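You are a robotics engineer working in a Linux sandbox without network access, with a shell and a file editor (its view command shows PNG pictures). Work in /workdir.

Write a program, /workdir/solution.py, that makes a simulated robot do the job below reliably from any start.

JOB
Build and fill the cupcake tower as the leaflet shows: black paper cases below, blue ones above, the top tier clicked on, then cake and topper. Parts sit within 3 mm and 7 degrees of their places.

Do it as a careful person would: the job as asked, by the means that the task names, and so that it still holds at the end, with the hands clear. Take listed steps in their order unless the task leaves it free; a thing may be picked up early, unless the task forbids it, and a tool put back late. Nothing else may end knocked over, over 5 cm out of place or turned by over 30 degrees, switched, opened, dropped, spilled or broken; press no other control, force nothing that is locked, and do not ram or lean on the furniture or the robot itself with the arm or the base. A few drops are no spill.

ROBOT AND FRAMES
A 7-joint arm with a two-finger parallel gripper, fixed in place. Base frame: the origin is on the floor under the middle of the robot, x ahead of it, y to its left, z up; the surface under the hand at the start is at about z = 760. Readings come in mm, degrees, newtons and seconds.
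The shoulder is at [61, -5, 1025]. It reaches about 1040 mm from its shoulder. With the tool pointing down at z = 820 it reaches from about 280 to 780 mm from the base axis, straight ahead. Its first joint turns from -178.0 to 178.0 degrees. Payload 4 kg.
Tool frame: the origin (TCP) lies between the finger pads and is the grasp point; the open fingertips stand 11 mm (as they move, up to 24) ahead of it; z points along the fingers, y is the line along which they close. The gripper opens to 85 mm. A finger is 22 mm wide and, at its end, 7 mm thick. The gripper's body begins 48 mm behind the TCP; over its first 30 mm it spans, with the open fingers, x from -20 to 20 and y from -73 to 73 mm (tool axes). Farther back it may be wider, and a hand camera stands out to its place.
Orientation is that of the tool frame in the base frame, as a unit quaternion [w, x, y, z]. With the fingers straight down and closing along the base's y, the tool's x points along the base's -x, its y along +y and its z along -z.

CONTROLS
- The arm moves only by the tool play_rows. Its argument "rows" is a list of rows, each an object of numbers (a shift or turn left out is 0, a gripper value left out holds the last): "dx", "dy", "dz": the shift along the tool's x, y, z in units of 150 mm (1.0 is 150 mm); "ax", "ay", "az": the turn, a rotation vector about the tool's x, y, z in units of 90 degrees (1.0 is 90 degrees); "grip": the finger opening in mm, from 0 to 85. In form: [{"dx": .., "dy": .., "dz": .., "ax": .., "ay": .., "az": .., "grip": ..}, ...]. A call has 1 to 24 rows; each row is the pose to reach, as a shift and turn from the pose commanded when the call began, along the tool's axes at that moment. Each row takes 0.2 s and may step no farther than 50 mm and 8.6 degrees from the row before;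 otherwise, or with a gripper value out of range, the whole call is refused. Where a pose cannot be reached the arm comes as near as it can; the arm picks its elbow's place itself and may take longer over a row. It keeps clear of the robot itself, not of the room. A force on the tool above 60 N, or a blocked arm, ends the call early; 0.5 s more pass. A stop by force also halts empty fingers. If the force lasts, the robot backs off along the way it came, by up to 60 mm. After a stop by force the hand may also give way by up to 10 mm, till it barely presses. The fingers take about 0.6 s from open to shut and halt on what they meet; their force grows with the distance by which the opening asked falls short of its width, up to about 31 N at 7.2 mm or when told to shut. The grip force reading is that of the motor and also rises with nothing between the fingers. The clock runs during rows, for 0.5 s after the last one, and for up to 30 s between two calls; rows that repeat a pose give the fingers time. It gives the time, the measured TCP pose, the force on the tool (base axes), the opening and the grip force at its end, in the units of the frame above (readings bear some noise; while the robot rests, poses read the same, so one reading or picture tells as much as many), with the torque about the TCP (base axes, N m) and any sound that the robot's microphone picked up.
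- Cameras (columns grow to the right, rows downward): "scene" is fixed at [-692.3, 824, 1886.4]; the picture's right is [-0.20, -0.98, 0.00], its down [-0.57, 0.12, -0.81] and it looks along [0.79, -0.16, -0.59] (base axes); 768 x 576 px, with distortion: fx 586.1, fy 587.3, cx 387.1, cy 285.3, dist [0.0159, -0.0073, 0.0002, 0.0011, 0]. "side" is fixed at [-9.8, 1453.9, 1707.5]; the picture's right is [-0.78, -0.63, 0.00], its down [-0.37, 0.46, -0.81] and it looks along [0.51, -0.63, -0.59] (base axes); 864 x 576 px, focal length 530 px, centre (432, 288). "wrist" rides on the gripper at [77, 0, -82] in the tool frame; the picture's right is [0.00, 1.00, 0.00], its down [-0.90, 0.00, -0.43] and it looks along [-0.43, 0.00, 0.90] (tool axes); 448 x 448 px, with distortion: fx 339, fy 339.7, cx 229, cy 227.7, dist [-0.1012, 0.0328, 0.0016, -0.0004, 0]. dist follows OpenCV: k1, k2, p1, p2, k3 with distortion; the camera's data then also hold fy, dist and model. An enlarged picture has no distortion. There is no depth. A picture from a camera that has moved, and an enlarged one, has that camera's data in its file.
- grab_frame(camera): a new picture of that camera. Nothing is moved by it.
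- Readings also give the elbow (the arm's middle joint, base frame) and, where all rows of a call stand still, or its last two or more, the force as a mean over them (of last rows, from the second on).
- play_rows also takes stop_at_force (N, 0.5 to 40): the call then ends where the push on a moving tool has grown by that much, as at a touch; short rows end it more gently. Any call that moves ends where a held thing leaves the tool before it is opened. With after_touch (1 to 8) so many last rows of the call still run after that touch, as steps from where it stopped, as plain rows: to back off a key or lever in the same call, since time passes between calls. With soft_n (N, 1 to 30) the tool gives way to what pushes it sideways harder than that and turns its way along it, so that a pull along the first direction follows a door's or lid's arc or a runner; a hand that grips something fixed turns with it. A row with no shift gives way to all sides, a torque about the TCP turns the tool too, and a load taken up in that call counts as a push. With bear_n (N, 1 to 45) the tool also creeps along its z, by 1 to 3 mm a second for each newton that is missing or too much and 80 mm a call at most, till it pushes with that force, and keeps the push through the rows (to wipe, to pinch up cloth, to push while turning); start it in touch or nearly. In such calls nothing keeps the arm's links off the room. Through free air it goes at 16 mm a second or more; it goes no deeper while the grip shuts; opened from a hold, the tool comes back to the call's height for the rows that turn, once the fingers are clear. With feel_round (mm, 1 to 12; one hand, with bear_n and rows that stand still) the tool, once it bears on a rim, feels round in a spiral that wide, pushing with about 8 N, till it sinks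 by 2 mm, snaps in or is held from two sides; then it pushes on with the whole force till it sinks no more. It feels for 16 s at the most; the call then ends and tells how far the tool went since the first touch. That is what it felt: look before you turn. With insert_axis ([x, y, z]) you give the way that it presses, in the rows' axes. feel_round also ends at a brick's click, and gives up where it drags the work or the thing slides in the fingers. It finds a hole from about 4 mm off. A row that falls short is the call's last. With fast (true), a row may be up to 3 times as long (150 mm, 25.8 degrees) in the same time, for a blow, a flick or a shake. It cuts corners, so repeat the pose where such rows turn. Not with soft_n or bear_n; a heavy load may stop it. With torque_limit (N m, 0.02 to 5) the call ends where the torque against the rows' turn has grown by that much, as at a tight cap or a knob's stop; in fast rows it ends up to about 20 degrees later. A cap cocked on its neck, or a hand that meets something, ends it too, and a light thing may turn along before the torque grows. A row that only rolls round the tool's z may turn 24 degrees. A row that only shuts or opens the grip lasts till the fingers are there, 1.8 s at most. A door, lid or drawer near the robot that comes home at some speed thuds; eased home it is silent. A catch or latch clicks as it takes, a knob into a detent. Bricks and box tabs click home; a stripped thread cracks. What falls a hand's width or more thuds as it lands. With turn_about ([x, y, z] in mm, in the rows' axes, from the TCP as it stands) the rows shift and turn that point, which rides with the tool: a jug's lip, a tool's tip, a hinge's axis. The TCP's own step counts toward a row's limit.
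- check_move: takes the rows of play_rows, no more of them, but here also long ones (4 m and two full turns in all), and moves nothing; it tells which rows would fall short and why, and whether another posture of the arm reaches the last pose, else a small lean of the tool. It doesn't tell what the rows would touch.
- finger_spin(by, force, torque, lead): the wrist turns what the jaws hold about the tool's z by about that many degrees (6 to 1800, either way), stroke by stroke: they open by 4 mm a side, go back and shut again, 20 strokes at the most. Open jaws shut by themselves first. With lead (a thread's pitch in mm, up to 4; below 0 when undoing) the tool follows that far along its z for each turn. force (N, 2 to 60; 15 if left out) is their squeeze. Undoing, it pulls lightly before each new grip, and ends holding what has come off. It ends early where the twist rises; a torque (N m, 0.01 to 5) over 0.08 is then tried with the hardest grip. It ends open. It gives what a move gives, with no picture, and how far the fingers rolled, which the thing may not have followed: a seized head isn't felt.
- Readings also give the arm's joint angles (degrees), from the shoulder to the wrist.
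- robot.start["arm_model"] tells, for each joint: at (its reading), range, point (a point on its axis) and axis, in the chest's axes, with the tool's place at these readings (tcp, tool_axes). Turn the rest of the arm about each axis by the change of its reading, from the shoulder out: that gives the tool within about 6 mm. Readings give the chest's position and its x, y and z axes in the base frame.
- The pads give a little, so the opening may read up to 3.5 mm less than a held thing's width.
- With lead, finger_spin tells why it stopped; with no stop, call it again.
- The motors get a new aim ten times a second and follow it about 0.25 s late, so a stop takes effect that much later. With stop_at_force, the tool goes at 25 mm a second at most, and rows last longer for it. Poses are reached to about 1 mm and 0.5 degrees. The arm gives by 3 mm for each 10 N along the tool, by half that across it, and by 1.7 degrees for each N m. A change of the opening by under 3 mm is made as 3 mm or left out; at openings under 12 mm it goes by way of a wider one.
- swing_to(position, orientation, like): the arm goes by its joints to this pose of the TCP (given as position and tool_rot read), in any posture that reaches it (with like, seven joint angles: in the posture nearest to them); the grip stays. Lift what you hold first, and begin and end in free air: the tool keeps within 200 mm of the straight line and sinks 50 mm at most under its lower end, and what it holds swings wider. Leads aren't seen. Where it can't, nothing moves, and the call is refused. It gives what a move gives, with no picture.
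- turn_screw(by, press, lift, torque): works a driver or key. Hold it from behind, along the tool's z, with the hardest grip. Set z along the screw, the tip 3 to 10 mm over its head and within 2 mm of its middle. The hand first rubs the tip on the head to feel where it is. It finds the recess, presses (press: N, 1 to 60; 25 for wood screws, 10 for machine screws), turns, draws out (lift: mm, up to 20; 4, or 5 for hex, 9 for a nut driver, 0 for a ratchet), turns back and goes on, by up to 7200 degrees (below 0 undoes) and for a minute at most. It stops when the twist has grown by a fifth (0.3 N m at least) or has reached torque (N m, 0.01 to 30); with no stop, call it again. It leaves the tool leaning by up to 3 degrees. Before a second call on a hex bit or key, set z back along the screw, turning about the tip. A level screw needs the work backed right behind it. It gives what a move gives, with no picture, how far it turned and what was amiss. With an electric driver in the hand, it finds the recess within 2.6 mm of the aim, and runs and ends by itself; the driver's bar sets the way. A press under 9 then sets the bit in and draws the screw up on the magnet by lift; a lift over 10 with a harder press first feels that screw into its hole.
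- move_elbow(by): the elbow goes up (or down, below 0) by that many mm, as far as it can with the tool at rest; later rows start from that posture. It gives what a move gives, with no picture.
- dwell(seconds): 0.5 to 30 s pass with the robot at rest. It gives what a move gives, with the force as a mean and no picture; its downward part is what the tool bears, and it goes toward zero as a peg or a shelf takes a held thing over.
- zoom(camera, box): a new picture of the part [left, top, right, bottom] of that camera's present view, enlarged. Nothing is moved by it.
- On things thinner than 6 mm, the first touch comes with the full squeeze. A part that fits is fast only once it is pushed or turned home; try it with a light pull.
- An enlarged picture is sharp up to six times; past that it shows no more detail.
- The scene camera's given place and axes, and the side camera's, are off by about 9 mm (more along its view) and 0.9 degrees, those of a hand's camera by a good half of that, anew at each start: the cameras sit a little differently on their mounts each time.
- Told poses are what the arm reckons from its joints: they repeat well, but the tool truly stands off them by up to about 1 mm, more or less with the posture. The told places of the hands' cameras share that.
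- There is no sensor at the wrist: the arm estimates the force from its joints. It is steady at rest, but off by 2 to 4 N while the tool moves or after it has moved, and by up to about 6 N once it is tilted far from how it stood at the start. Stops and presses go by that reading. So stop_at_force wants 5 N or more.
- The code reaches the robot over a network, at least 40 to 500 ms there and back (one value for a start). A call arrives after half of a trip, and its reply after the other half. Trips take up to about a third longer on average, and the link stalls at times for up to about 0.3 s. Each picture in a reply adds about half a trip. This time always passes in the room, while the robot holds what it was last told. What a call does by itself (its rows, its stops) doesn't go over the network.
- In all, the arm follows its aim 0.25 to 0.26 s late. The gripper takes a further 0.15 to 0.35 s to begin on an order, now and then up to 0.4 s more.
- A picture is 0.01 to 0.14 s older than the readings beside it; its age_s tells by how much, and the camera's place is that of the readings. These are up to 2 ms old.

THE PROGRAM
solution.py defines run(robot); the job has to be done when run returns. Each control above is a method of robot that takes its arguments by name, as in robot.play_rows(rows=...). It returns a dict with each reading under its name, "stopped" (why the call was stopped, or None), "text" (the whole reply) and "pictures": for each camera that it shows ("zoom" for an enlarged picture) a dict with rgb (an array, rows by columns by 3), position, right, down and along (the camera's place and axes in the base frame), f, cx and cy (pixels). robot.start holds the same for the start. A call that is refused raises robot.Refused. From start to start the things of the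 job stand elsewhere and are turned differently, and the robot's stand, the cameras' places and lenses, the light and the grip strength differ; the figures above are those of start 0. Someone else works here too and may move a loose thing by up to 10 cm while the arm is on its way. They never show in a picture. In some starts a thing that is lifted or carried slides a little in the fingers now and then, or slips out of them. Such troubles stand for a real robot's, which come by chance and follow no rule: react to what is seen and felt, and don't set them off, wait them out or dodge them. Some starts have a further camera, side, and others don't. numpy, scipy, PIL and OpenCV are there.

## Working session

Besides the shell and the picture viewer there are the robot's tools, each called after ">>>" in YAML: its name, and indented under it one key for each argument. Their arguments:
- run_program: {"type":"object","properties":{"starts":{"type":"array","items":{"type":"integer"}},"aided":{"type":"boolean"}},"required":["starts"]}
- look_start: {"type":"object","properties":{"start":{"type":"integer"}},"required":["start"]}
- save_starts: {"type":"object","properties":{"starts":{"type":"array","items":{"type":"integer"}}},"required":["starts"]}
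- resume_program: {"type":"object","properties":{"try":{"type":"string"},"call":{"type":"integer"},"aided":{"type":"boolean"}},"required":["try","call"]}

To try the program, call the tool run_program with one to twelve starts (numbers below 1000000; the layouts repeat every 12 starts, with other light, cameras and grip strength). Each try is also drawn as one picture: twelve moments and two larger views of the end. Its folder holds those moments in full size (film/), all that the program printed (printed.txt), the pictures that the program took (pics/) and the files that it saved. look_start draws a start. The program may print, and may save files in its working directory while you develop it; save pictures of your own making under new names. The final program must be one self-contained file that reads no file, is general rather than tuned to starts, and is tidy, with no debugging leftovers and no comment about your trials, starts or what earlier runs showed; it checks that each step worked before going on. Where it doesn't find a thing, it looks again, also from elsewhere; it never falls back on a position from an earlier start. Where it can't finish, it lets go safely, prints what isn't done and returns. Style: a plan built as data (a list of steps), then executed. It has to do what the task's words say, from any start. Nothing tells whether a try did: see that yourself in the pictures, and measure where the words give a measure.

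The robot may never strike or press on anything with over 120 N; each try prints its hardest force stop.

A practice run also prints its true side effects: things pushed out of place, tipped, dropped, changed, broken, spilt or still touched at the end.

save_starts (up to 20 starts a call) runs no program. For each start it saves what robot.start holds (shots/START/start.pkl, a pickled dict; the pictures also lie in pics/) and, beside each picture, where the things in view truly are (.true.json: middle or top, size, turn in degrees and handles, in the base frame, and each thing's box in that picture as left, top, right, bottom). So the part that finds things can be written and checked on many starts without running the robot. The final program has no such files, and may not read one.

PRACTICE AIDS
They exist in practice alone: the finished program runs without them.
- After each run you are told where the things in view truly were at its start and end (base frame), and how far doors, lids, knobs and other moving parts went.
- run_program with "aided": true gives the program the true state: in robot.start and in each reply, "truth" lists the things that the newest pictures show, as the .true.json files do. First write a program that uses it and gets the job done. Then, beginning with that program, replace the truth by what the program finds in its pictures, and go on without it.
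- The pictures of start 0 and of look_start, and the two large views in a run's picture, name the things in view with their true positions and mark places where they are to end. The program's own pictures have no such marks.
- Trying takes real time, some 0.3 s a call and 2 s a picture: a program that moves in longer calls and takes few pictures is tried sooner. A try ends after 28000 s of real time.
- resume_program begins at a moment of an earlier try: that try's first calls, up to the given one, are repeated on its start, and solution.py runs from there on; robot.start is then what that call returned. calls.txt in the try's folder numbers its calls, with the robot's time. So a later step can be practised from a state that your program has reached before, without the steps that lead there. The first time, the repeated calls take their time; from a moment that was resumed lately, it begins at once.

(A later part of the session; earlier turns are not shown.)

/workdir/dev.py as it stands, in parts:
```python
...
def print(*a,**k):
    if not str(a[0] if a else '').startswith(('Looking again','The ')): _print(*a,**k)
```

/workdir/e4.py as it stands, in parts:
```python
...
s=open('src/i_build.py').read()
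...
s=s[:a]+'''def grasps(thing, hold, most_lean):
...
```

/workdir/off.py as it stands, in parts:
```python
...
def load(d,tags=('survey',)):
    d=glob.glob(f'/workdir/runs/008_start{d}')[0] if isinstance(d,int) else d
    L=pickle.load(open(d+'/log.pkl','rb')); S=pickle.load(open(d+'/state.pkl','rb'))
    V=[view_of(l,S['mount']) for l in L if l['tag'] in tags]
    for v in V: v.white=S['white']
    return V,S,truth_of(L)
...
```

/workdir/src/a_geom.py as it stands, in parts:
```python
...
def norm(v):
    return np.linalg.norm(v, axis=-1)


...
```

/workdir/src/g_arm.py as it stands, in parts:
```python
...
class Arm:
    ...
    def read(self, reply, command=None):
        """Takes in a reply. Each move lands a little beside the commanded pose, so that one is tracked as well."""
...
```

>>> run_program:
  starts: [260,261,262,263,264,265,266,267,268,269,270,271]

```text
start 260: the program ran to its end; ended at 1201 s after 613 calls; force stops 0; side effects: none; picture: runs/073_start260/film.png
truly, at the start (base frame, mm): bottom tier middle [444.0, 476.0, 784.0], turned -47.0 degrees; mini chocolate cupcake middle [192.0, 785.0, 793.0], turned -80.0 degrees; mini chocolate cupcake middle [300.0, 678.0, 793.0], turned -43.0 degrees; mini chocolate cupcake middle [184.0, 667.0, 793.0], turned -110.0 degrees; mini chocolate cupcake middle [298.0, 557.0, 793.0], turned 45.0 degrees; mini chocolate cupcake middle [65.0, 687.0, 793.0], turned 47.0 degrees; mini chocolate cupcake middle [140.0, 564.0, 793.0], turned -72.0 degrees; mini vanilla cupcake middle [246.0, 731.0, 793.0], turned -68.0 degrees; mini vanilla cupcake middle [138.0, 731.0, 793.0], turned -31.0 degrees; mini vanilla cupcake middle [246.0, 624.0, 793.0], turned -64.0 degrees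; mini vanilla cupcake middle [246.0, 516.0, 793.0], turned -27.0 degrees; red banded pillar middle [566.0, 144.0, 806.0], turned -87.0 degrees; blue banded pillar middle [757.0, 61.0, 776.0], turned -134.0 degrees; middle tier middle [599.0, 295.0, 787.0], turned -45.0 degrees; little iced cake middle [648.0, 155.0, 791.0], turned 134.0 degrees; life ring topper middle [650.0, 83.0, 804.0], turned -45.0 degrees
truly, at the end (base frame, mm): bottom tier middle [444.0, 476.0, 784.0], turned -47.0 degrees; mini chocolate cupcake middle [421.0, 404.0, 807.0], turned -47.0 degrees; mini chocolate cupcake middle [370.0, 460.0, 807.0], turned -48.0 degrees; mini chocolate cupcake middle [466.0, 548.0, 807.0], turned -49.0 degrees; mini chocolate cupcake middle [496.0, 420.0, 807.0], turned -48.0 degrees; mini chocolate cupcake middle [393.0, 532.0, 807.0], turned -48.0 degrees; mini chocolate cupcake middle [519.0, 493.0, 807.0], turned -47.0 degrees; mini vanilla cupcake middle [444.0, 424.0, 887.0], turned -47.0 degrees; mini vanilla cupcake middle [393.0, 475.0, 887.0], turned -47.0 degrees; mini vanilla cupcake middle [495.0, 476.0, 887.0], turned -45.0 degrees; mini vanilla cupcake middle [444.0, 527.0, 887.0], turned -46.0 degrees; red banded pillar middle [445.0, 476.0, 833.0], turned -47.0 degrees; blue banded pillar middle [445.0, 476.0, 917.0], turned -136.0 degrees; middle tier middle [445.0, 476.0, 876.0], turned -135.0 degrees; little iced cake middle [445.0, 475.0, 986.0], turned 127.0 degrees; life ring topper middle [446.0, 474.0, 1023.0], turned -47.0 degrees
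Looking again, as the cupcake in a black case is no longer where it was.
Looking again, as the middle tier has slipped.
The tower is built, and each part was seen to sit right.

start 261: the program ran to its end; ended at 1074 s after 509 calls; force stops 0; side effects: none; picture: runs/073_start261/film.png
truly, at the start (base frame, mm): bottom tier middle [446.0, 415.0, 784.0], turned -45.0 degrees; mini chocolate cupcake middle [122.0, 746.0, 793.0], turned -79.0 degrees; mini chocolate cupcake middle [232.0, 641.0, 793.0], turned -42.0 degrees; mini chocolate cupcake middle [80.0, 581.0, 793.0], turned -17.0 degrees; mini chocolate cupcake middle [301.0, 548.0, 793.0], turned 37.0 degrees; mini chocolate cupcake middle [17.0, 636.0, 793.0], turned -71.0 degrees; mini chocolate cupcake middle [127.0, 531.0, 793.0], turned -34.0 degrees; mini vanilla cupcake middle [126.0, 638.0, 793.0], turned -171.0 degrees; mini vanilla cupcake middle [42.0, 703.0, 793.0], turned -129.0 degrees; mini vanilla cupcake middle [179.0, 586.0, 793.0], turned -63.0 degrees; mini vanilla cupcake middle [228.0, 406.0, 781.0], turned -175.0 degrees; red banded pillar middle [460.0, 162.0, 806.0], turned 102.0 degrees; blue banded pillar middle [533.0, 130.0, 804.0], turned -42.0 degrees; middle tier middle [601.0, 235.0, 787.0], turned -42.0 degrees; little iced cake middle [595.0, 64.0, 791.0], turned 172.0 degrees; life ring topper middle [663.0, 26.0, 804.0], turned -42.0 degrees
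truly, at the end (base frame, mm): bottom tier middle [446.0, 415.0, 784.0], turned -45.0 degrees; mini chocolate cupcake middle [426.0, 342.0, 807.0], turned -43.0 degrees; mini chocolate cupcake middle [499.0, 361.0, 807.0], turned -45.0 degrees; mini chocolate cupcake middle [373.0, 396.0, 807.0], turned -45.0 degrees; mini chocolate cupcake middle [519.0, 434.0, 807.0], turned -46.0 degrees; mini chocolate cupcake middle [466.0, 489.0, 807.0], turned -47.0 degrees; mini chocolate cupcake middle [393.0, 470.0, 807.0], turned -46.0 degrees; mini vanilla cupcake middle [447.0, 466.0, 887.0], turned -45.0 degrees; mini vanilla cupcake middle [447.0, 364.0, 887.0], turned -45.0 degrees; mini vanilla cupcake middle [397.0, 415.0, 887.0], turned -45.0 degrees; mini vanilla cupcake middle [499.0, 415.0, 887.0], turned -45.0 degrees; red banded pillar middle [446.0, 415.0, 833.0], turned 135.0 degrees; blue banded pillar middle [447.0, 415.0, 917.0], turned -131.0 degrees; middle tier middle [447.0, 415.0, 876.0], turned -45.0 degrees; little iced cake middle [447.0, 414.0, 986.0], turned 171.0 degrees; life ring topper middle [446.0, 413.0, 1023.0], turned -46.0 degrees
The tower is built, and each part was seen to sit right.

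start 262: the program ran to its end; ended at 1027 s after 472 calls; force stops 0; side effects: none; picture: runs/073_start262/film.png
truly, at the start (base frame, mm): bottom tier middle [507.0, 418.0, 784.0], turned -49.0 degrees; mini chocolate cupcake middle [178.0, 728.0, 793.0], turned 6.0 degrees; mini chocolate cupcake middle [326.0, 634.0, 793.0], turned -40.0 degrees; mini chocolate cupcake middle [218.0, 628.0, 793.0], turned -73.0 degrees; mini chocolate cupcake middle [362.0, 518.0, 793.0], turned -106.0 degrees; mini chocolate cupcake middle [152.0, 585.0, 793.0], turned -166.0 degrees; mini chocolate cupcake middle [210.0, 505.0, 793.0], turned 73.0 degrees; mini vanilla cupcake middle [269.0, 684.0, 793.0], turned -65.0 degrees; mini vanilla cupcake middle [36.0, 664.0, 781.0], turned 55.0 degrees; mini vanilla cupcake middle [275.0, 577.0, 793.0], turned -61.0 degrees; mini vanilla cupcake middle [297.0, 456.0, 793.0], turned -72.0 degrees; red banded pillar middle [543.0, 197.0, 806.0], turned -45.0 degrees; blue banded pillar middle [593.0, 115.0, 804.0], turned 135.0 degrees; middle tier middle [662.0, 253.0, 787.0], turned -45.0 degrees; little iced cake middle [655.0, 78.0, 791.0], turned -147.0 degrees; life ring topper middle [714.0, 41.0, 804.0], turned -45.0 degrees
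truly, at the end (base frame, mm): bottom tier middle [507.0, 418.0, 784.0], turned -49.0 degrees; mini chocolate cupcake middle [482.0, 347.0, 807.0], turned -49.0 degrees; mini chocolate cupcake middle [531.0, 491.0, 807.0], turned -49.0 degrees; mini chocolate cupcake middle [432.0, 403.0, 807.0], turned -48.0 degrees; mini chocolate cupcake middle [558.0, 362.0, 807.0], turned -49.0 degrees; mini chocolate cupcake middle [581.0, 433.0, 807.0], turned -49.0 degrees; mini chocolate cupcake middle [457.0, 476.0, 807.0], turned -50.0 degrees; mini vanilla cupcake middle [506.0, 368.0, 887.0], turned -48.0 degrees; mini vanilla cupcake middle [559.0, 416.0, 887.0], turned -48.0 degrees; mini vanilla cupcake middle [455.0, 420.0, 887.0], turned -47.0 degrees; mini vanilla cupcake middle [509.0, 470.0, 887.0], turned -47.0 degrees; red banded pillar middle [507.0, 418.0, 833.0], turned 42.0 degrees; blue banded pillar middle [507.0, 418.0, 917.0], turned -133.0 degrees; middle tier middle [507.0, 418.0, 876.0], turned -47.0 degrees; little iced cake middle [507.0, 418.0, 986.0], turned -151.0 degrees; life ring topper middle [507.0, 417.0, 1023.0], turned -48.0 degrees
The tower is built, and each part was seen to sit right.

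start 263: the program ran to its end; ended at 872 s after 478 calls; force stops 0; side effects: none; picture: runs/073_start263/film.png
truly, at the start (base frame, mm): bottom tier middle [492.0, 429.0, 784.0], turned -43.0 degrees; mini chocolate cupcake middle [227.0, 750.0, 793.0], turned -80.0 degrees; mini chocolate cupcake middle [335.0, 642.0, 793.0], turned -43.0 degrees; mini chocolate cupcake middle [227.0, 642.0, 793.0], turned -76.0 degrees; mini chocolate cupcake middle [165.0, 565.0, 793.0], turned 39.0 degrees; mini chocolate cupcake middle [100.0, 603.0, 793.0], turned 114.0 degrees; mini chocolate cupcake middle [224.0, 479.0, 793.0], turned 30.0 degrees; mini vanilla cupcake middle [298.0, 448.0, 793.0], turned -50.0 degrees; mini vanilla cupcake middle [174.0, 696.0, 793.0], turned -31.0 degrees; mini vanilla cupcake middle [281.0, 588.0, 793.0], turned -64.0 degrees; mini vanilla cupcake middle [336.0, 519.0, 793.0], turned 171.0 degrees; red banded pillar middle [461.0, 260.0, 776.0], turned -132.0 degrees; blue banded pillar middle [577.0, 120.0, 804.0], turned 175.0 degrees; middle tier middle [652.0, 255.0, 787.0], turned -43.0 degrees; little iced cake middle [676.0, 114.0, 791.0], turned -43.0 degrees; life ring topper middle [712.0, 45.0, 804.0], turned -43.0 degrees
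truly, at the end (base frame, mm): bottom tier middle [492.0, 429.0, 784.0], turned -43.0 degrees; mini chocolate cupcake middle [475.0, 354.0, 807.0], turned -43.0 degrees; mini chocolate cupcake middle [419.0, 406.0, 807.0], turned -44.0 degrees; mini chocolate cupcake middle [508.0, 503.0, 807.0], turned -43.0 degrees; mini chocolate cupcake middle [436.0, 480.0, 807.0], turned -43.0 degrees; mini chocolate cupcake middle [564.0, 452.0, 807.0], turned -42.0 degrees; mini chocolate cupcake middle [547.0, 377.0, 807.0], turned -42.0 degrees; mini vanilla cupcake middle [439.0, 426.0, 887.0], turned -42.0 degrees; mini vanilla cupcake middle [543.0, 431.0, 887.0], turned -42.0 degrees; mini vanilla cupcake middle [493.0, 378.0, 887.0], turned -43.0 degrees; mini vanilla cupcake middle [488.0, 481.0, 887.0], turned -42.0 degrees; red banded pillar middle [491.0, 429.0, 833.0], turned -133.0 degrees; blue banded pillar middle [491.0, 429.0, 917.0], turned -132.0 degrees; middle tier middle [491.0, 429.0, 876.0], turned -42.0 degrees; little iced cake middle [491.0, 429.0, 986.0], turned -40.0 degrees; life ring topper middle [490.0, 430.0, 1023.0], turned -43.0 degrees
Looking again, as the cupcake in a black case is no longer where it was.
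The tower is built, and each part was seen to sit right.

start 264: the program ran to its end; ended at 936 s after 513 calls; force stops 0; side effects: none; picture: runs/073_start264/film.png
truly, at the start (base frame, mm): bottom tier middle [424.0, 473.0, 784.0], turned -43.0 degrees; mini chocolate cupcake middle [163.0, 811.0, 793.0], turned -79.0 degrees; mini chocolate cupcake middle [272.0, 705.0, 793.0], turned -42.0 degrees; mini chocolate cupcake middle [119.0, 661.0, 793.0], turned -17.0 degrees; mini chocolate cupcake middle [297.0, 603.0, 793.0], turned 36.0 degrees; mini chocolate cupcake middle [26.0, 704.0, 793.0], turned 47.0 degrees; mini chocolate cupcake middle [166.0, 596.0, 793.0], turned -34.0 degrees; mini vanilla cupcake middle [218.0, 758.0, 793.0], turned -67.0 degrees; mini vanilla cupcake middle [110.0, 756.0, 793.0], turned -30.0 degrees; mini vanilla cupcake middle [219.0, 650.0, 793.0], turned -63.0 degrees; mini vanilla cupcake middle [196.0, 523.0, 793.0], turned 65.0 degrees; red banded pillar middle [537.0, 206.0, 806.0], turned 37.0 degrees; blue banded pillar middle [409.0, 278.0, 795.0], turned 32.0 degrees; middle tier middle [605.0, 307.0, 787.0], turned -46.0 degrees; little iced cake middle [583.0, 139.0, 791.0], turned 9.0 degrees; life ring topper middle [654.0, 94.0, 804.0], turned -46.0 degrees
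truly, at the end (base frame, mm): bottom tier middle [424.0, 473.0, 784.0], turned -43.0 degrees; mini chocolate cupcake middle [408.0, 398.0, 807.0], turned -43.0 degrees; mini chocolate cupcake middle [352.0, 450.0, 807.0], turned -42.0 degrees; mini chocolate cupcake middle [480.0, 421.0, 807.0], turned -42.0 degrees; mini chocolate cupcake middle [496.0, 496.0, 807.0], turned -44.0 degrees; mini chocolate cupcake middle [369.0, 524.0, 807.0], turned -44.0 degrees; mini chocolate cupcake middle [440.0, 547.0, 807.0], turned -44.0 degrees; mini vanilla cupcake middle [474.0, 475.0, 887.0], turned -42.0 degrees; mini vanilla cupcake middle [426.0, 421.0, 887.0], turned -43.0 degrees; mini vanilla cupcake middle [421.0, 525.0, 887.0], turned -43.0 degrees; mini vanilla cupcake middle [372.0, 469.0, 887.0], turned -42.0 degrees; red banded pillar middle [424.0, 472.0, 833.0], turned 137.0 degrees; blue banded pillar middle [423.0, 472.0, 917.0], turned -42.0 degrees; middle tier middle [424.0, 472.0, 876.0], turned -42.0 degrees; little iced cake middle [423.0, 472.0, 986.0], turned 13.0 degrees; life ring topper middle [424.0, 472.0, 1023.0], turned -42.0 degrees
Looking again, as the cupcake in a black case is no longer where it was.
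The cupcake in a black case doesn't sit right yet.
The tower is built, and each part was seen to sit right.

start 265: the program ran to its end; ended at 1060 s after 551 calls; force stops 0; side effects: none; picture: runs/073_start265/film.png
truly, at the start (base frame, mm): bottom tier middle [438.0, 496.0, 784.0], turned -46.0 degrees; mini chocolate cupcake middle [314.0, 622.0, 793.0], turned -50.0 degrees; mini chocolate cupcake middle [271.0, 695.0, 793.0], turned -48.0 degrees; mini chocolate cupcake middle [164.0, 703.0, 793.0], turned -81.0 degrees; mini chocolate cupcake middle [262.0, 588.0, 793.0], turned -44.0 degrees; mini chocolate cupcake middle [52.0, 690.0, 793.0], turned 85.0 degrees; mini chocolate cupcake middle [113.0, 616.0, 793.0], turned 156.0 degrees; mini vanilla cupcake middle [222.0, 753.0, 793.0], turned -73.0 degrees; mini vanilla cupcake middle [136.0, 819.0, 793.0], turned -89.0 degrees; mini vanilla cupcake middle [213.0, 645.0, 793.0], turned -69.0 degrees; mini vanilla cupcake middle [208.0, 501.0, 793.0], turned 170.0 degrees; red banded pillar middle [456.0, 244.0, 806.0], turned 88.0 degrees; blue banded pillar middle [525.0, 205.0, 804.0], turned -43.0 degrees; middle tier middle [595.0, 310.0, 787.0], turned -43.0 degrees; little iced cake middle [570.0, 129.0, 791.0], turned 106.0 degrees; life ring topper middle [655.0, 100.0, 804.0], turned -43.0 degrees
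truly, at the end (base frame, mm): bottom tier middle [438.0, 496.0, 784.0], turned -46.0 degrees; mini chocolate cupcake middle [459.0, 570.0, 807.0], turned -46.0 degrees; mini chocolate cupcake middle [418.0, 423.0, 807.0], turned -46.0 degrees; mini chocolate cupcake middle [365.0, 477.0, 807.0], turned -47.0 degrees; mini chocolate cupcake middle [385.0, 551.0, 807.0], turned -46.0 degrees; mini chocolate cupcake middle [512.0, 516.0, 807.0], turned -47.0 degrees; mini chocolate cupcake middle [491.0, 442.0, 807.0], turned -47.0 degrees; mini vanilla cupcake middle [437.0, 445.0, 887.0], turned -47.0 degrees; mini vanilla cupcake middle [490.0, 498.0, 887.0], turned -45.0 degrees; mini vanilla cupcake middle [387.0, 499.0, 887.0], turned -48.0 degrees; mini vanilla cupcake middle [438.0, 550.0, 887.0], turned -46.0 degrees; red banded pillar middle [438.0, 496.0, 833.0], turned 44.0 degrees; blue banded pillar middle [438.0, 497.0, 917.0], turned 43.0 degrees; middle tier middle [438.0, 497.0, 876.0], turned -46.0 degrees; little iced cake middle [439.0, 496.0, 986.0], turned 30.0 degrees; life ring topper middle [437.0, 497.0, 1023.0], turned 137.0 degrees
The red banded pillar doesn't sit right yet.
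The cupcake in a black case doesn't sit right yet.
The tower is built, and each part was seen to sit right.

start 266: the program ran to its end; ended at 1014 s after 495 calls; force stops 0; side effects: none; picture: runs/073_start266/film.png
truly, at the start (base frame, mm): bottom tier middle [492.0, 411.0, 784.0], turned -43.0 degrees; mini chocolate cupcake middle [177.0, 581.0, 793.0], turned -140.0 degrees; mini chocolate cupcake middle [329.0, 623.0, 793.0], turned 144.0 degrees; mini chocolate cupcake middle [227.0, 642.0, 793.0], turned -76.0 degrees; mini chocolate cupcake middle [369.0, 539.0, 793.0], turned 13.0 degrees; mini chocolate cupcake middle [75.0, 629.0, 793.0], turned 81.0 degrees; mini chocolate cupcake middle [227.0, 535.0, 793.0], turned -35.0 degrees; mini vanilla cupcake middle [281.0, 696.0, 793.0], turned -68.0 degrees; mini vanilla cupcake middle [146.0, 788.0, 781.0], turned 88.0 degrees; mini vanilla cupcake middle [123.0, 701.0, 793.0], turned -157.0 degrees; mini vanilla cupcake middle [323.0, 470.0, 793.0], turned -29.0 degrees; red banded pillar middle [541.0, 192.0, 806.0], turned 51.0 degrees; blue banded pillar middle [605.0, 123.0, 804.0], turned -48.0 degrees; middle tier middle [685.0, 220.0, 787.0], turned -48.0 degrees; little iced cake middle [695.0, 78.0, 791.0], turned -48.0 degrees; life ring topper middle [724.0, 5.0, 804.0], turned -48.0 degrees
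truly, at the end (base frame, mm): bottom tier middle [492.0, 411.0, 784.0], turned -43.0 degrees; mini chocolate cupcake middle [419.0, 391.0, 807.0], turned -44.0 degrees; mini chocolate cupcake middle [547.0, 360.0, 807.0], turned -43.0 degrees; mini chocolate cupcake middle [474.0, 337.0, 807.0], turned -42.0 degrees; mini chocolate cupcake middle [436.0, 463.0, 807.0], turned -42.0 degrees; mini chocolate cupcake middle [564.0, 434.0, 807.0], turned -44.0 degrees; mini chocolate cupcake middle [508.0, 486.0, 807.0], turned -45.0 degrees; mini vanilla cupcake middle [493.0, 360.0, 887.0], turned -44.0 degrees; mini vanilla cupcake middle [544.0, 411.0, 887.0], turned -42.0 degrees; mini vanilla cupcake middle [440.0, 410.0, 887.0], turned -42.0 degrees; mini vanilla cupcake middle [490.0, 462.0, 887.0], turned -43.0 degrees; red banded pillar middle [492.0, 411.0, 833.0], turned 137.0 degrees; blue banded pillar middle [492.0, 411.0, 917.0], turned -135.0 degrees; middle tier middle [492.0, 411.0, 876.0], turned -44.0 degrees; little iced cake middle [492.0, 411.0, 986.0], turned -46.0 degrees; life ring topper middle [491.0, 413.0, 1023.0], turned -43.0 degrees
The tower is built, and each part was seen to sit right.

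start 267: the program ran to its end; ended at 1057 s after 562 calls; force stops 0; side effects: none; picture: runs/073_start267/film.png
truly, at the start (base frame, mm): bottom tier middle [366.0, 477.0, 784.0], turned -44.0 degrees; mini chocolate cupcake middle [100.0, 807.0, 793.0], turned -84.0 degrees; mini chocolate cupcake middle [198.0, 692.0, 793.0], turned -47.0 degrees; mini chocolate cupcake middle [28.0, 654.0, 793.0], turned 17.0 degrees; mini chocolate cupcake middle [190.0, 585.0, 793.0], turned -43.0 degrees; mini chocolate cupcake middle [-53.0, 787.0, 781.0], turned -138.0 degrees; mini chocolate cupcake middle [83.0, 593.0, 793.0], turned -39.0 degrees; mini vanilla cupcake middle [149.0, 749.0, 793.0], turned -72.0 degrees; mini vanilla cupcake middle [70.0, 727.0, 793.0], turned -153.0 degrees; mini vanilla cupcake middle [141.0, 642.0, 793.0], turned -68.0 degrees; mini vanilla cupcake middle [157.0, 508.0, 793.0], turned -52.0 degrees; red banded pillar middle [406.0, 250.0, 806.0], turned 46.0 degrees; blue banded pillar middle [448.0, 222.0, 804.0], turned -45.0 degrees; middle tier middle [521.0, 323.0, 787.0], turned -45.0 degrees; little iced cake middle [475.0, 132.0, 788.0], turned 95.0 degrees; life ring topper middle [573.0, 111.0, 804.0], turned -45.0 degrees
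truly, at the end (base frame, mm): bottom tier middle [366.0, 477.0, 784.0], turned -44.0 degrees; mini chocolate cupcake middle [293.0, 456.0, 807.0], turned -43.0 degrees; mini chocolate cupcake middle [312.0, 530.0, 807.0], turned -44.0 degrees; mini chocolate cupcake middle [384.0, 551.0, 807.0], turned -43.0 degrees; mini chocolate cupcake middle [438.0, 498.0, 807.0], turned -44.0 degrees; mini chocolate cupcake middle [347.0, 403.0, 807.0], turned -44.0 degrees; mini chocolate cupcake middle [421.0, 424.0, 807.0], turned -44.0 degrees; mini vanilla cupcake middle [368.0, 425.0, 887.0], turned -44.0 degrees; mini vanilla cupcake middle [417.0, 478.0, 887.0], turned -44.0 degrees; mini vanilla cupcake middle [314.0, 474.0, 887.0], turned -44.0 degrees; mini vanilla cupcake middle [363.0, 529.0, 887.0], turned -43.0 degrees; red banded pillar middle [366.0, 477.0, 833.0], turned -44.0 degrees; blue banded pillar middle [366.0, 476.0, 917.0], turned 48.0 degrees; middle tier middle [366.0, 476.0, 876.0], turned -43.0 degrees; little iced cake middle [366.0, 475.0, 986.0], turned 35.0 degrees; life ring topper middle [366.0, 477.0, 1023.0], turned -44.0 degrees
Looking again, as the cupcake in a black case can't be brought to its place.
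The cupcake in a black case doesn't sit right yet.
The tower is built, and each part was seen to sit right.

start 268: the program ran to its end; ended at 874 s after 477 calls; force stops 0; side effects: none; picture: runs/073_start268/film.png
truly, at the start (base frame, mm): bottom tier middle [463.0, 448.0, 784.0], turned -46.0 degrees; mini chocolate cupcake middle [180.0, 664.0, 793.0], turned -127.0 degrees; mini chocolate cupcake middle [296.0, 666.0, 793.0], turned -44.0 degrees; mini chocolate cupcake middle [197.0, 526.0, 793.0], turned -66.0 degrees; mini chocolate cupcake middle [342.0, 593.0, 793.0], turned 49.0 degrees; mini chocolate cupcake middle [39.0, 670.0, 793.0], turned -10.0 degrees; mini chocolate cupcake middle [127.0, 620.0, 793.0], turned -139.0 degrees; mini vanilla cupcake middle [244.0, 721.0, 793.0], turned -69.0 degrees; mini vanilla cupcake middle [136.0, 723.0, 793.0], turned -32.0 degrees; mini vanilla cupcake middle [272.0, 563.0, 793.0], turned -15.0 degrees; mini vanilla cupcake middle [280.0, 438.0, 781.0], turned 38.0 degrees; red banded pillar middle [486.0, 231.0, 806.0], turned -179.0 degrees; blue banded pillar middle [542.0, 193.0, 804.0], turned -36.0 degrees; middle tier middle [631.0, 268.0, 787.0], turned -43.0 degrees; little iced cake middle [608.0, 86.0, 791.0], turned -23.0 degrees; life ring topper middle [691.0, 59.0, 804.0], turned -43.0 degrees
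truly, at the end (base frame, mm): bottom tier middle [463.0, 448.0, 784.0], turned -46.0 degrees; mini chocolate cupcake middle [389.0, 431.0, 807.0], turned -46.0 degrees; mini chocolate cupcake middle [441.0, 376.0, 807.0], turned -46.0 degrees; mini chocolate cupcake middle [411.0, 503.0, 807.0], turned -46.0 degrees; mini chocolate cupcake middle [515.0, 393.0, 807.0], turned -47.0 degrees; mini chocolate cupcake middle [537.0, 466.0, 807.0], turned -45.0 degrees; mini chocolate cupcake middle [485.0, 521.0, 807.0], turned -47.0 degrees; mini vanilla cupcake middle [462.0, 397.0, 887.0], turned -46.0 degrees; mini vanilla cupcake middle [412.0, 449.0, 887.0], turned -46.0 degrees; mini vanilla cupcake middle [464.0, 500.0, 887.0], turned -46.0 degrees; mini vanilla cupcake middle [515.0, 447.0, 887.0], turned -47.0 degrees; red banded pillar middle [463.0, 448.0, 833.0], turned -136.0 degrees; blue banded pillar middle [463.0, 448.0, 917.0], turned 42.0 degrees; middle tier middle [463.0, 448.0, 876.0], turned -46.0 degrees; little iced cake middle [463.0, 448.0, 986.0], turned -23.0 degrees; life ring topper middle [462.0, 449.0, 1023.0], turned -46.0 degrees
Looking again, as the cupcake in a blue case is no longer where it was.
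The tower is built, and each part was seen to sit right.

start 269: the program ran to its end; ended at 918 s after 491 calls; force stops 0; side effects: none; picture: runs/073_start269/film.png
truly, at the start (base frame, mm): bottom tier middle [388.0, 460.0, 784.0], turned -51.0 degrees; mini chocolate cupcake middle [-22.0, 694.0, 793.0], turned -89.0 degrees; mini chocolate cupcake middle [205.0, 669.0, 793.0], turned -44.0 degrees; mini chocolate cupcake middle [79.0, 642.0, 793.0], turned 56.0 degrees; mini chocolate cupcake middle [199.0, 551.0, 793.0], turned -178.0 degrees; mini chocolate cupcake middle [46.0, 729.0, 793.0], turned -61.0 degrees; mini chocolate cupcake middle [95.0, 564.0, 793.0], turned -36.0 degrees; mini vanilla cupcake middle [152.0, 724.0, 793.0], turned -69.0 degrees; mini vanilla cupcake middle [21.0, 599.0, 793.0], turned 67.0 degrees; mini vanilla cupcake middle [150.0, 616.0, 793.0], turned -65.0 degrees; mini vanilla cupcake middle [142.0, 498.0, 793.0], turned 70.0 degrees; red banded pillar middle [493.0, 157.0, 806.0], turned 129.0 degrees; blue banded pillar middle [627.0, 172.0, 804.0], turned -100.0 degrees; middle tier middle [553.0, 279.0, 787.0], turned -45.0 degrees; little iced cake middle [412.0, 227.0, 791.0], turned 49.0 degrees; life ring topper middle [605.0, 67.0, 804.0], turned -45.0 degrees
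truly, at the end (base frame, mm): bottom tier middle [388.0, 460.0, 784.0], turned -51.0 degrees; mini chocolate cupcake middle [313.0, 448.0, 807.0], turned -50.0 degrees; mini chocolate cupcake middle [415.0, 531.0, 807.0], turned -52.0 degrees; mini chocolate cupcake middle [436.0, 402.0, 807.0], turned -50.0 degrees; mini chocolate cupcake middle [463.0, 473.0, 807.0], turned -51.0 degrees; mini chocolate cupcake middle [361.0, 389.0, 807.0], turned -50.0 degrees; mini chocolate cupcake middle [340.0, 519.0, 807.0], turned -51.0 degrees; mini vanilla cupcake middle [438.0, 457.0, 887.0], turned -50.0 degrees; mini vanilla cupcake middle [382.0, 409.0, 887.0], turned -49.0 degrees; mini vanilla cupcake middle [336.0, 465.0, 887.0], turned -51.0 degrees; mini vanilla cupcake middle [392.0, 513.0, 887.0], turned -51.0 degrees; red banded pillar middle [387.0, 460.0, 833.0], turned -141.0 degrees; blue banded pillar middle [387.0, 461.0, 917.0], turned -50.0 degrees; middle tier middle [387.0, 461.0, 876.0], turned -50.0 degrees; little iced cake middle [387.0, 461.0, 986.0], turned 44.0 degrees; life ring topper middle [386.0, 462.0, 1023.0], turned -50.0 degrees
Looking again, as the cupcake in a black case is no longer where it was.
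The tower is built, and each part was seen to sit right.

start 270: the program ran to its end; ended at 1168 s after 557 calls; force stops 0; side effects: none; picture: runs/073_start270/film.png
truly, at the start (base frame, mm): bottom tier middle [347.0, 477.0, 784.0], turned -122.0 degrees; mini chocolate cupcake middle [80.0, 810.0, 793.0], turned -77.0 degrees; mini chocolate cupcake middle [192.0, 707.0, 793.0], turned -40.0 degrees; mini chocolate cupcake middle [85.0, 702.0, 793.0], turned -73.0 degrees; mini chocolate cupcake middle [215.0, 618.0, 793.0], turned 131.0 degrees; mini chocolate cupcake middle [-14.0, 675.0, 793.0], turned -11.0 degrees; mini chocolate cupcake middle [64.0, 567.0, 793.0], turned 70.0 degrees; mini vanilla cupcake middle [136.0, 759.0, 793.0], turned -65.0 degrees; mini vanilla cupcake middle [0.0, 780.0, 793.0], turned -161.0 degrees; mini vanilla cupcake middle [117.0, 624.0, 793.0], turned 32.0 degrees; mini vanilla cupcake middle [158.0, 544.0, 793.0], turned 53.0 degrees; red banded pillar middle [395.0, 253.0, 806.0], turned -46.0 degrees; blue banded pillar middle [430.0, 200.0, 804.0], turned 106.0 degrees; middle tier middle [516.0, 307.0, 787.0], turned -46.0 degrees; little iced cake middle [487.0, 161.0, 791.0], turned -136.0 degrees; life ring topper middle [563.0, 94.0, 804.0], turned -46.0 degrees
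truly, at the end (base frame, mm): bottom tier middle [347.0, 477.0, 784.0], turned -122.0 degrees; mini chocolate cupcake middle [271.0, 479.0, 807.0], turned -122.0 degrees; mini chocolate cupcake middle [312.0, 544.0, 807.0], turned -123.0 degrees; mini chocolate cupcake middle [387.0, 542.0, 807.0], turned -122.0 degrees; mini chocolate cupcake middle [307.0, 413.0, 807.0], turned -121.0 degrees; mini chocolate cupcake middle [423.0, 475.0, 807.0], turned -122.0 degrees; mini chocolate cupcake middle [383.0, 410.0, 807.0], turned -123.0 degrees; mini vanilla cupcake middle [398.0, 489.0, 887.0], turned -123.0 degrees; mini vanilla cupcake middle [358.0, 427.0, 887.0], turned -122.0 degrees; mini vanilla cupcake middle [297.0, 465.0, 887.0], turned -127.0 degrees; mini vanilla cupcake middle [336.0, 527.0, 887.0], turned -124.0 degrees; red banded pillar middle [347.0, 477.0, 833.0], turned -32.0 degrees; blue banded pillar middle [347.0, 477.0, 917.0], turned 57.0 degrees; middle tier middle [347.0, 477.0, 876.0], turned -32.0 degrees; little iced cake middle [345.0, 477.0, 986.0], turned -136.0 degrees; life ring topper middle [347.0, 476.0, 1023.0], turned 59.0 degrees
The topper doesn't sit right yet.
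The tower is built, and each part was seen to sit right.

start 271: the program ran to its end; ended at 953 s after 434 calls; force stops 0; side effects: none; picture: runs/073_start271/film.png
truly, at the start (base frame, mm): bottom tier middle [525.0, 10.0, 784.0], turned -92.0 degrees; mini chocolate cupcake middle [591.0, 419.0, 793.0], turned -125.0 degrees; mini chocolate cupcake middle [591.0, 267.0, 793.0], turned -88.0 degrees; mini chocolate cupcake middle [407.0, 459.0, 793.0], turned 169.0 degrees; mini chocolate cupcake middle [538.0, 193.0, 793.0], turned 91.0 degrees; mini chocolate cupcake middle [408.0, 373.0, 793.0], turned 5.0 degrees; mini chocolate cupcake middle [429.0, 282.0, 793.0], turned 1.0 degrees; mini vanilla cupcake middle [505.0, 367.0, 793.0], turned 173.0 degrees; mini vanilla cupcake middle [513.0, 440.0, 793.0], turned 118.0 degrees; mini vanilla cupcake middle [515.0, 267.0, 793.0], turned -109.0 degrees; mini vanilla cupcake middle [434.0, 164.0, 793.0], turned 10.0 degrees; red banded pillar middle [426.0, -185.0, 806.0], turned 127.0 degrees; blue banded pillar middle [413.0, -256.0, 804.0], turned 60.0 degrees; middle tier middle [537.0, -225.0, 787.0], turned -93.0 degrees; little iced cake middle [445.0, -333.0, 791.0], turned -93.0 degrees; life ring topper middle [415.0, -405.0, 804.0], turned -93.0 degrees
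truly, at the end (base frame, mm): bottom tier middle [525.0, 10.0, 784.0], turned -92.0 degrees; mini chocolate cupcake middle [461.0, 50.0, 807.0], turned -93.0 degrees; mini chocolate cupcake middle [528.0, 86.0, 807.0], turned -92.0 degrees; mini chocolate cupcake middle [592.0, 46.0, 807.0], turned -92.0 degrees; mini chocolate cupcake middle [523.0, -66.0, 807.0], turned -92.0 degrees; mini chocolate cupcake middle [590.0, -29.0, 807.0], turned -91.0 degrees; mini chocolate cupcake middle [457.0, -26.0, 807.0], turned -93.0 degrees; mini vanilla cupcake middle [562.0, 44.0, 887.0], turned -91.0 degrees; mini vanilla cupcake middle [490.0, 46.0, 887.0], turned -91.0 degrees; mini vanilla cupcake middle [488.0, -26.0, 887.0], turned -93.0 degrees; mini vanilla cupcake middle [561.0, -28.0, 887.0], turned -92.0 degrees; red banded pillar middle [525.0, 10.0, 833.0], turned 178.0 degrees; blue banded pillar middle [525.0, 9.0, 917.0], turned 92.0 degrees; middle tier middle [525.0, 9.0, 876.0], turned -91.0 degrees; little iced cake middle [525.0, 9.0, 986.0], turned -95.0 degrees; life ring topper middle [524.0, 10.0, 1023.0], turned -92.0 degrees
The tower is built, and each part was seen to sit right.
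```

```bash
cd /workdir; ls runs/073_start265 | head; cat > o104.py <<'E'
import numpy as np,sys
# start: bottom(x,y,yaw) | choc x6 | van x4 | red | blue | middle | cake | topper   (x y yaw each)
D=open(sys.argv[1]).read().strip().split('\n')
w=lambda a,m:(a+m/2)%m-m/2
def near(c,o,yaw,R,n):
    a=np.radians(yaw+360/n*np.arange(n)); d=c-o-R*np.c_[np.cos(a),np.sin(a)]; return np.linalg.norm(d,axis=1).min()
print('start choc  van/own van/root  red mid blue cake top/cake top/root | yaw: cups mid red blue topper')
for l in D:
    n,r=l.split(':'); v=np.array(r.replace('|',' ').split(),float).reshape(-1,3); b,ch,va,(red,blue,mid,cake,top)=v[0],v[1:7],v[7:11],v[11:]
    my=w(mid[2]-b[2],90); d=lambda p,q:np.linalg.norm(p[:2]-q[:2])
    print(n,'  %.1f   %.1f     %.1f      %.1f %.1f %.1f  %.1f  %.1f      %.1f      |      %d    %d   %d   %d    %d'%(max(near(c[:2],b[:2],b[2],76.1,6) for c in ch),
      max(near(c[:2],mid[:2],b[2]+my+45,52.1,4) for c in va),max(near(c[:2],b[:2],b[2]+45,52.1,4) for c in va),d(red,b),d(mid,b),d(blue,b),d(cake,b),d(top,cake),d(top,b),
      np.abs(v[1:11,2]-b[2]).max(),my,w(red[2]-b[2],90),w(blue[2]-b[2],90),w(top[2]-b[2],180)))
E
cat > e073.txt <<'E'
260: 444 476 -47|421 404 -47 370 460 -48 466 548 -49 496 420 -48 393 532 -48 519 493 -47|444 424 -47 393 475 -47 495 476 -45 444 527 -46|445 476 -47|445 476 -136|445 476 -135|445 475 127|446 474 -47
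261: 446 415 -45|426 342 -43 499 361 -45 373 396 -45 519 434 -46 466 489 -47 393 470 -46|447 466 -45 447 364 -45 397 415 -45 499 415 -45|446 415 135|447 415 -131|447 415 -45|447 414 171|446 413 -46
262: 507 418 -49|482 347 -49 531 491 -49 432 403 -48 558 362 -49 581 433 -49 457 476 -50|506 368 -48 559 416 -48 455 420 -47 509 470 -47|507 418 42|507 418 -133|507 418 -47|507 418 -151|507 417 -48
263: 492 429 -43|475 354 -43 419 406 -44 508 503 -43 436 480 -43 564 452 -42 547 377 -42|439 426 -42 543 431 -42 493 378 -43 488 481 -42|491 429 -133|491 429 -132|491 429 -42|491 429 -40|490 430 -43
264: 424 473 -43|408 398 -43 352 450 -42 480 421 -42 496 496 -44 369 524 -44 440 547 -44|474 475 -42 426 421 -43 421 525 -43 372 469 -42|424 472 137|423 472 -42|424 472 -42|423 472 13|424 472 -42
265: 438 496 -46|459 570 -46 418 423 -46 365 477 -47 385 551 -46 512 516 -47 491 442 -47|437 445 -47 490 498 -45 387 499 -48 438 550 -46|438 496 44|438 497 43|438 497 -46|439 496 30|437 497 137
266: 492 411 -43|419 391 -44 547 360 -43 474 337 -42 436 463 -42 564 434 -44 508 486 -45|493 360 -44 544 411 -42 440 410 -42 490 462 -43|492 411 137|492 411 -135|492 411 -44|492 411 -46|491 413 -43
267: 366 477 -44|293 456 -43 312 530 -44 384 551 -43 438 498 -44 347 403 -44 421 424 -44|368 425 -44 417 478 -44 314 474 -44 363 529 -43|366 477 -44|366 476 48|366 476 -43|366 475 35|366 477 -44
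268: 463 448 -46|389 431 -46 441 376 -46 411 503 -46 515 393 -47 537 466 -45 485 521 -47|462 397 -46 412 449 -46 464 500 -46 515 447 -47|463 448 -136|463 448 42|463 448 -46|463 448 -23|462 449 -46
269: 388 460 -51|313 448 -50 415 531 -52 436 402 -50 463 473 -51 361 389 -50 340 519 -51|438 457 -50 382 409 -49 336 465 -51 392 513 -51|387 460 -141|387 461 -50|387 461 -50|387 461 44|386 462 -50
270: 347 477 -122|271 479 -122 312 544 -123 387 542 -122 307 413 -121 423 475 -122 383 410 -123|398 489 -123 358 427 -122 297 465 -127 336 527 -124|347 477 -32|347 477 57|347 477 -32|345 477 -136|347 476 59
271: 525 10 -92|461 50 -93 528 86 -92 592 46 -92 523 -66 -92 590 -29 -91 457 -26 -93|562 44 -91 490 46 -91 488 -26 -93 561 -28 -92|525 10 178|525 9 92|525 9 -91|525 9 -95|524 10 -92
E
python3 o104.py e073.txt
```

```text
calls.txt
film
film.png
pics
printed.txt
solution.py
start choc  van/own van/root  red mid blue cake top/cake top/root | yaw: cups mid red blue topper
260   1.1   2.1     3.0      1.0 1.0 1.0  1.4  1.4      2.8      |      2    2   0   1    0
261   1.4   2.1     3.1      0.0 1.0 1.0  1.4  1.4      2.0      |      2    0   0   4    -1
262   1.8   2.2     3.3      0.0 0.0 0.0  0.0  1.0      1.0      |      2    2   1   6    1
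263   1.1   1.3     2.2      1.0 1.0 1.0  1.0  1.4      2.2      |      1    1   0   1    0
264   1.4   2.0     2.2      1.0 1.0 1.4  1.4  1.0      1.0      |      1    1   0   1    1
265   1.6   1.9     2.9      0.0 1.0 1.0  1.0  2.2      1.4      |      2    0   0   -1    3
266   2.3   1.5     1.8      0.0 0.0 0.0  0.0  2.2      2.2      |      2    -1   0   -2    0
267   1.2   1.5     2.1      0.0 1.0 1.0  2.0  2.0      0.0      |      1    1   0   2    0
268   1.5   1.1     1.1      0.0 0.0 0.0  0.0  1.4      1.4      |      1    0   0   -2    0
269   1.1   1.1     3.0      1.0 1.4 1.4  1.4  1.4      2.8      |      2    1   0   1    1
270   0.8   1.1     1.1      0.0 0.0 0.0  2.0  2.2      1.0      |      5    0   0   -1    1
271   1.4   1.3     2.2      0.0 1.0 1.0  1.0  1.4      1.0      |      1    1   0   4    0
```

View /workdir/runs/073_start265/film.png

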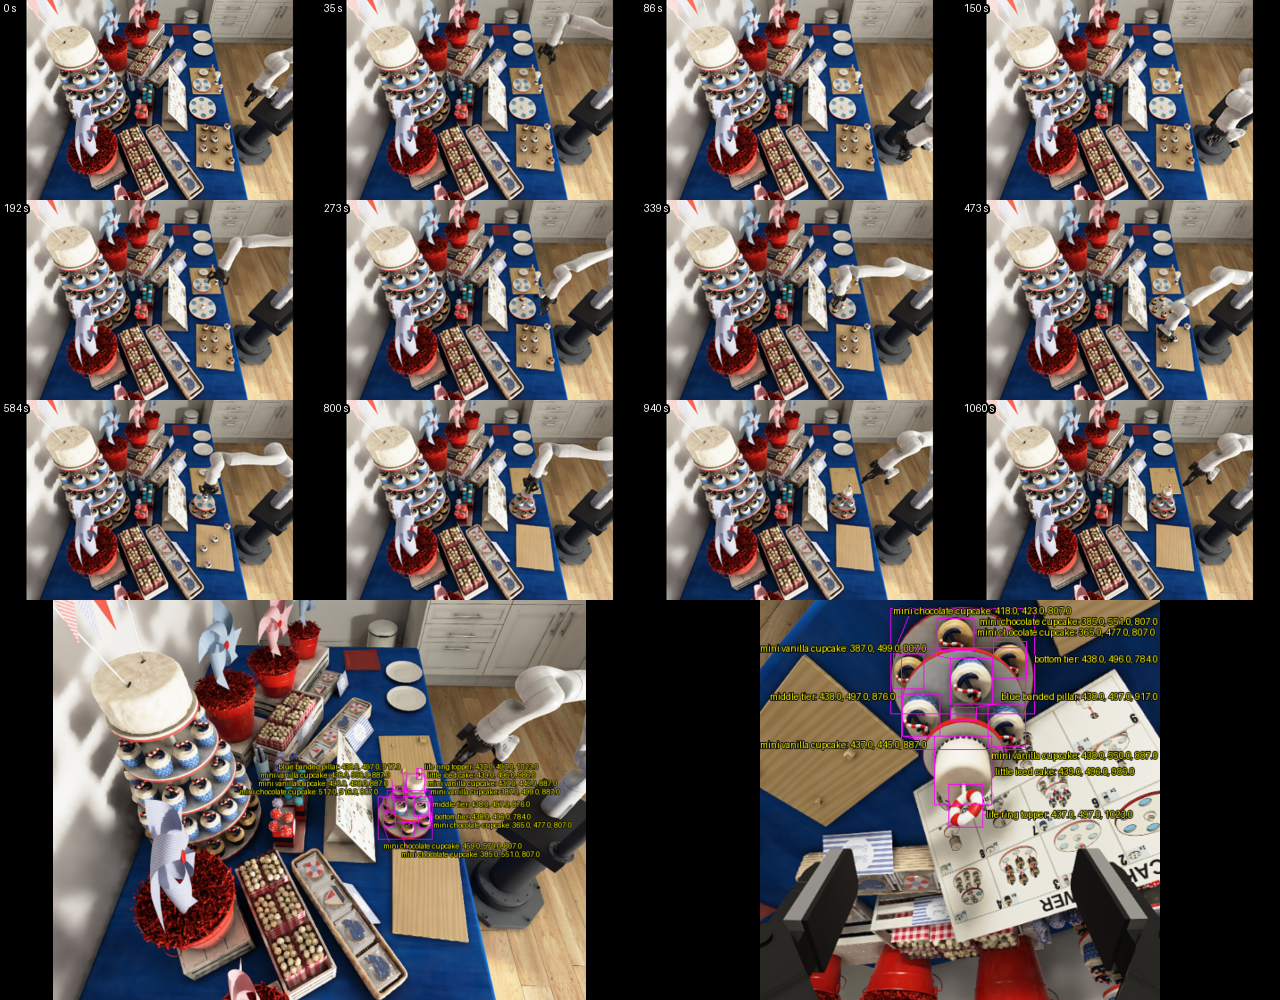

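```bash
cd /workdir && cp ends.pkl ends_072.pkl && python3 - <<'E'
import pickle,numpy as np,collections
w=lambda a:(a+45)%90-45
for f in('ends_old.pkl','ends_069.pkl','ends_072.pkl'):
    R=pickle.load(open(f,'rb')); A=[]
    for n,r in R.items():
        l=r['last']; y=lambda k:l[k]['yaw']
        A.append((w(y('red banded pillar')-y('bottom tier')),w(y('middle tier')-y('red banded pillar')),w(y('blue banded pillar')-y('middle tier')),w(y('blue banded pillar')-y('bottom tier'))))
    A=np.abs(np.round(A)).astype(int)
    print(f,len(A))
    for k,c in zip(('red-bottom','mid-red','blue-mid','blue-bottom'),A.T): print('  ',k,sorted(collections.Counter(c.tolist()).items()))
E
cat > o105.py <<'E'
import pickle,glob,sys,re
w=lambda a:(a+45)%90-45
for d in sorted(glob.glob(f'runs/{sys.argv[1]}_*')):
    L=pickle.load(open(d+'/log.pkl','rb')); out=[]; by=None
    for e in L:
        T={t['name']:t for t in e['truth'] or []}
        if 'bottom tier' in T: by=T['bottom tier']['yaw']
        if 'middle tier' in T and T['middle tier']['centre'][2]>870:
            b=T.get('blue banded pillar'); s='%s:%d/%s'%(e['tag'][:2],w(T['middle tier']['yaw']-by),'%d'%w(b['yaw']-by) if b and 914<b['centre'][2]<919 else '-')
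            if not out or out[-1].split(':')[1]!=s.split(':')[1] or e['tag']=='even': out.append(s)
    print(d[-3:],' '.join(out),re.findall(r'dragged (\S{4})',open(d+'/log.txt').read()))
E
python3 o105.py 069; echo; python3 o105.py 072
```

```text
ends_old.pkl 70
   red-bottom [(0, 30), (1, 34), (2, 6)]
   mid-red [(0, 37), (1, 28), (2, 5)]
   blue-mid [(0, 28), (1, 15), (2, 13), (3, 8), (4, 6)]
   blue-bottom [(0, 20), (1, 25), (2, 8), (3, 8), (4, 5), (5, 2), (6, 2)]
ends_069.pkl 12
   red-bottom [(0, 4), (1, 6), (2, 2)]
   mid-red [(0, 6), (1, 4), (2, 2)]
   blue-mid [(0, 4), (1, 5), (2, 2), (3, 1)]
   blue-bottom [(0, 3), (1, 5), (2, 2), (4, 1), (7, 1)]
ends_072.pkl 12
   red-bottom [(0, 6), (1, 5), (2, 1)]
   mid-red [(0, 5), (1, 7)]
   blue-mid [(0, 1), (1, 2), (2, 5), (3, 3), (4, 1)]
   blue-bottom [(1, 5), (2, 2), (3, 1), (4, 3), (5, 1)]
340 lo:2/- af:0/- ev:-2/-3 ev:-2/-1 ev:0/2 af:-1/0 af:0/0 ['-2.0', '-1.6', '0.04']
341 lo:0/- ev:0/2 af:1/2 ['-0.0']
342 lo:0/- ev:0/0 af:1/1 af:0/0 ['0.39']
343 lo:0/- af:1/- ev:-3/-4 ev:-1/-1 af:-2/-4 af:-1/-3 af:-1/-1 ['-2.8', '-1.0']
344 lo:0/- af:-1/- ev:1/0 af:1/1 ['1.12']
345 lo:0/- ev:0/-1 af:0/-2 af:0/-1 af:0/-2 af:0/-1 ['-0.1']
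347 lo:0/- ev:-1/-5 ev:-1/-2 ev:0/0 af:-1/-2 af:0/-2 af:-1/-2 ['-1.5', '-1.2', '-0.3']
348 lo:1/- ev:1/-1 af:1/0 ['0.11']
349 lo:1/- ev:1/-2 af:0/-2 af:1/-2 af:0/-2 af:0/-1 ['-0.2']
382 lo:0/- ev:1/4 af:2/4 af:4/7 ['0.97']
386 lo:0/- ev:-1/1 af:0/1 af:0/2 af:0/1 af:-1/1 ['-0.3']
387 lo:0/- ev:-2/-4 ev:-1/-3 af:-2/-4 ['-1.6', '-0.8']

340 lo:0/- ev:0/3 af:1/3 af:1/4 ['0.54']
341 lo:0/- ev:-7/-8 ev:-4/-1 ev:0/4 af:1/4 af:1/5 lo:1/4 ['-7.2', '-4.0', '-0.1']
342 lo:0/- ev:1/1 ev:1/-1 af:1/0 af:1/-1 ['0.99', '0.54']
343 lo:0/- ev:-3/-4 ev:-1/-2 ev:0/0 af:1/1 ['-2.9', '-1.1', '0.24']
344 lo:-1/- af:0/- ev:7/7 ev:2/-1 ev:0/-5 af:0/-4 ['7.31', '2.71', '-0.0']
345 lo:-1/- ev:0/-1 ['0.31']
347 lo:0/- ev:-1/-4 ev:0/-2 af:-1/-3 ['-1.3', '-0.8']
348 lo:1/- ev:2/-2 ev:1/-3 af:1/-2 af:0/-3 af:0/-2 af:1/-1 ['0.90', '-0.1']
349 lo:0/- ev:1/-3 af:1/-1 ['0.69']
382 lo:0/- ev:1/4 af:2/5 ['0.42']
386 lo:0/- ev:0/2 ['-0.2']
387 lo:0/- ev:-1/-3 af:-1/-2 ['-0.6']
```

```bash
cd /workdir && sed -n 55,125p runs/073_start265/calls.txt | cut -c1-210; ls runs/073_start265/pics | head -60 | tr '\n' ' '
```

```text
55 116.4 s play_rows
56 116.4 s zoom
57 118.5 s play_rows
58 118.5 s zoom
59 150.5 s play_rows
60 150.6 s check_move
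61 155.0 s play_rows
62 155.0 s zoom
63 156.2 s play_rows
64 158.9 s play_rows
65 160.7 s play_rows
66 162.0 s play_rows
67 163.3 s play_rows
68 166.6 s play_rows
69 167.3 s play_rows
70 167.4 s zoom
71 167.8 s zoom
72 169.6 s play_rows
73 170.8 s play_rows
74 172.6 s play_rows
75 174.6 s play_rows
76 174.6 s zoom
77 178.1 s play_rows
78 180.1 s play_rows
79 180.1 s zoom
80 181.5 s play_rows
81 181.6 s zoom
82 186.7 s play_rows
83 191.8 s play_rows
84 193.0 s play_rows
85 193.0 s zoom
86 195.3 s play_rows
87 196.7 s play_rows
88 196.7 s zoom
89 197.9 s play_rows
90 200.7 s play_rows
91 202.6 s play_rows
92 204.0 s play_rows
93 204.8 s play_rows
94 204.9 s zoom
95 205.3 s zoom
96 206.9 s play_rows
97 208.1 s play_rows
98 209.7 s play_rows
99 211.7 s play_rows
100 211.7 s zoom
101 216.8 s play_rows
102 221.7 s play_rows
103 222.5 s play_rows
104 224.9 s play_rows
105 224.9 s zoom
106 228.5 s play_rows
107 230.9 s play_rows
108 230.9 s zoom
109 232.1 s play_rows
110 234.9 s play_rows
111 240.0 s play_rows
112 241.4 s play_rows
113 241.6 s check_move
114 243.3 s play_rows
115 243.4 s check_move
116 248.4 s play_rows
117 251.1 s play_rows
118 252.7 s play_rows
119 252.7 s zoom
120 253.1 s zoom
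121 254.7 s play_rows
122 255.6 s play_rows
123 257.4 s play_rows
124 259.4 s play_rows
125 259.4 s zoom
000_scene.json 000_scene.png 000_side.json 000_side.png 000_wrist.json 000_wrist.png 001_zoom.json 001_zoom.png 003_zoom.json 003_zoom.png 006_zoom.json 006_zoom.png 008_zoom.json 008_zoom.png 010_zoom.json 010_zoom.png 013_zoom.json 013_zoom.png 015_zoom.json 015_zoom.png 017_zoom.json 017_zoom.png 021_zoom.json 021_zoom.png 023_zoom.json 023_zoom.png 027_zoom.json 027_zoom.png 029_zoom.json 029_zoom.png 032_zoom.json 032_zoom.png 034_zoom.json 034_zoom.png 039_zoom.json 039_zoom.png 042_zoom.json 042_zoom.png 045_zoom.json 045_zoom.png 047_zoom.json 047_zoom.png 053_zoom.json 053_zoom.png 057_zoom.json 057_zoom.png 059_zoom.json 059_zoom.png 062_zoom.json 062_zoom.png 066_zoom.json 066_zoom.png 068_zoom.json 068_zoom.png 071_zoom.json 071_zoom.png 073_zoom.json 073_zoom.png 078_zoom.json 078_zoom.png 
```

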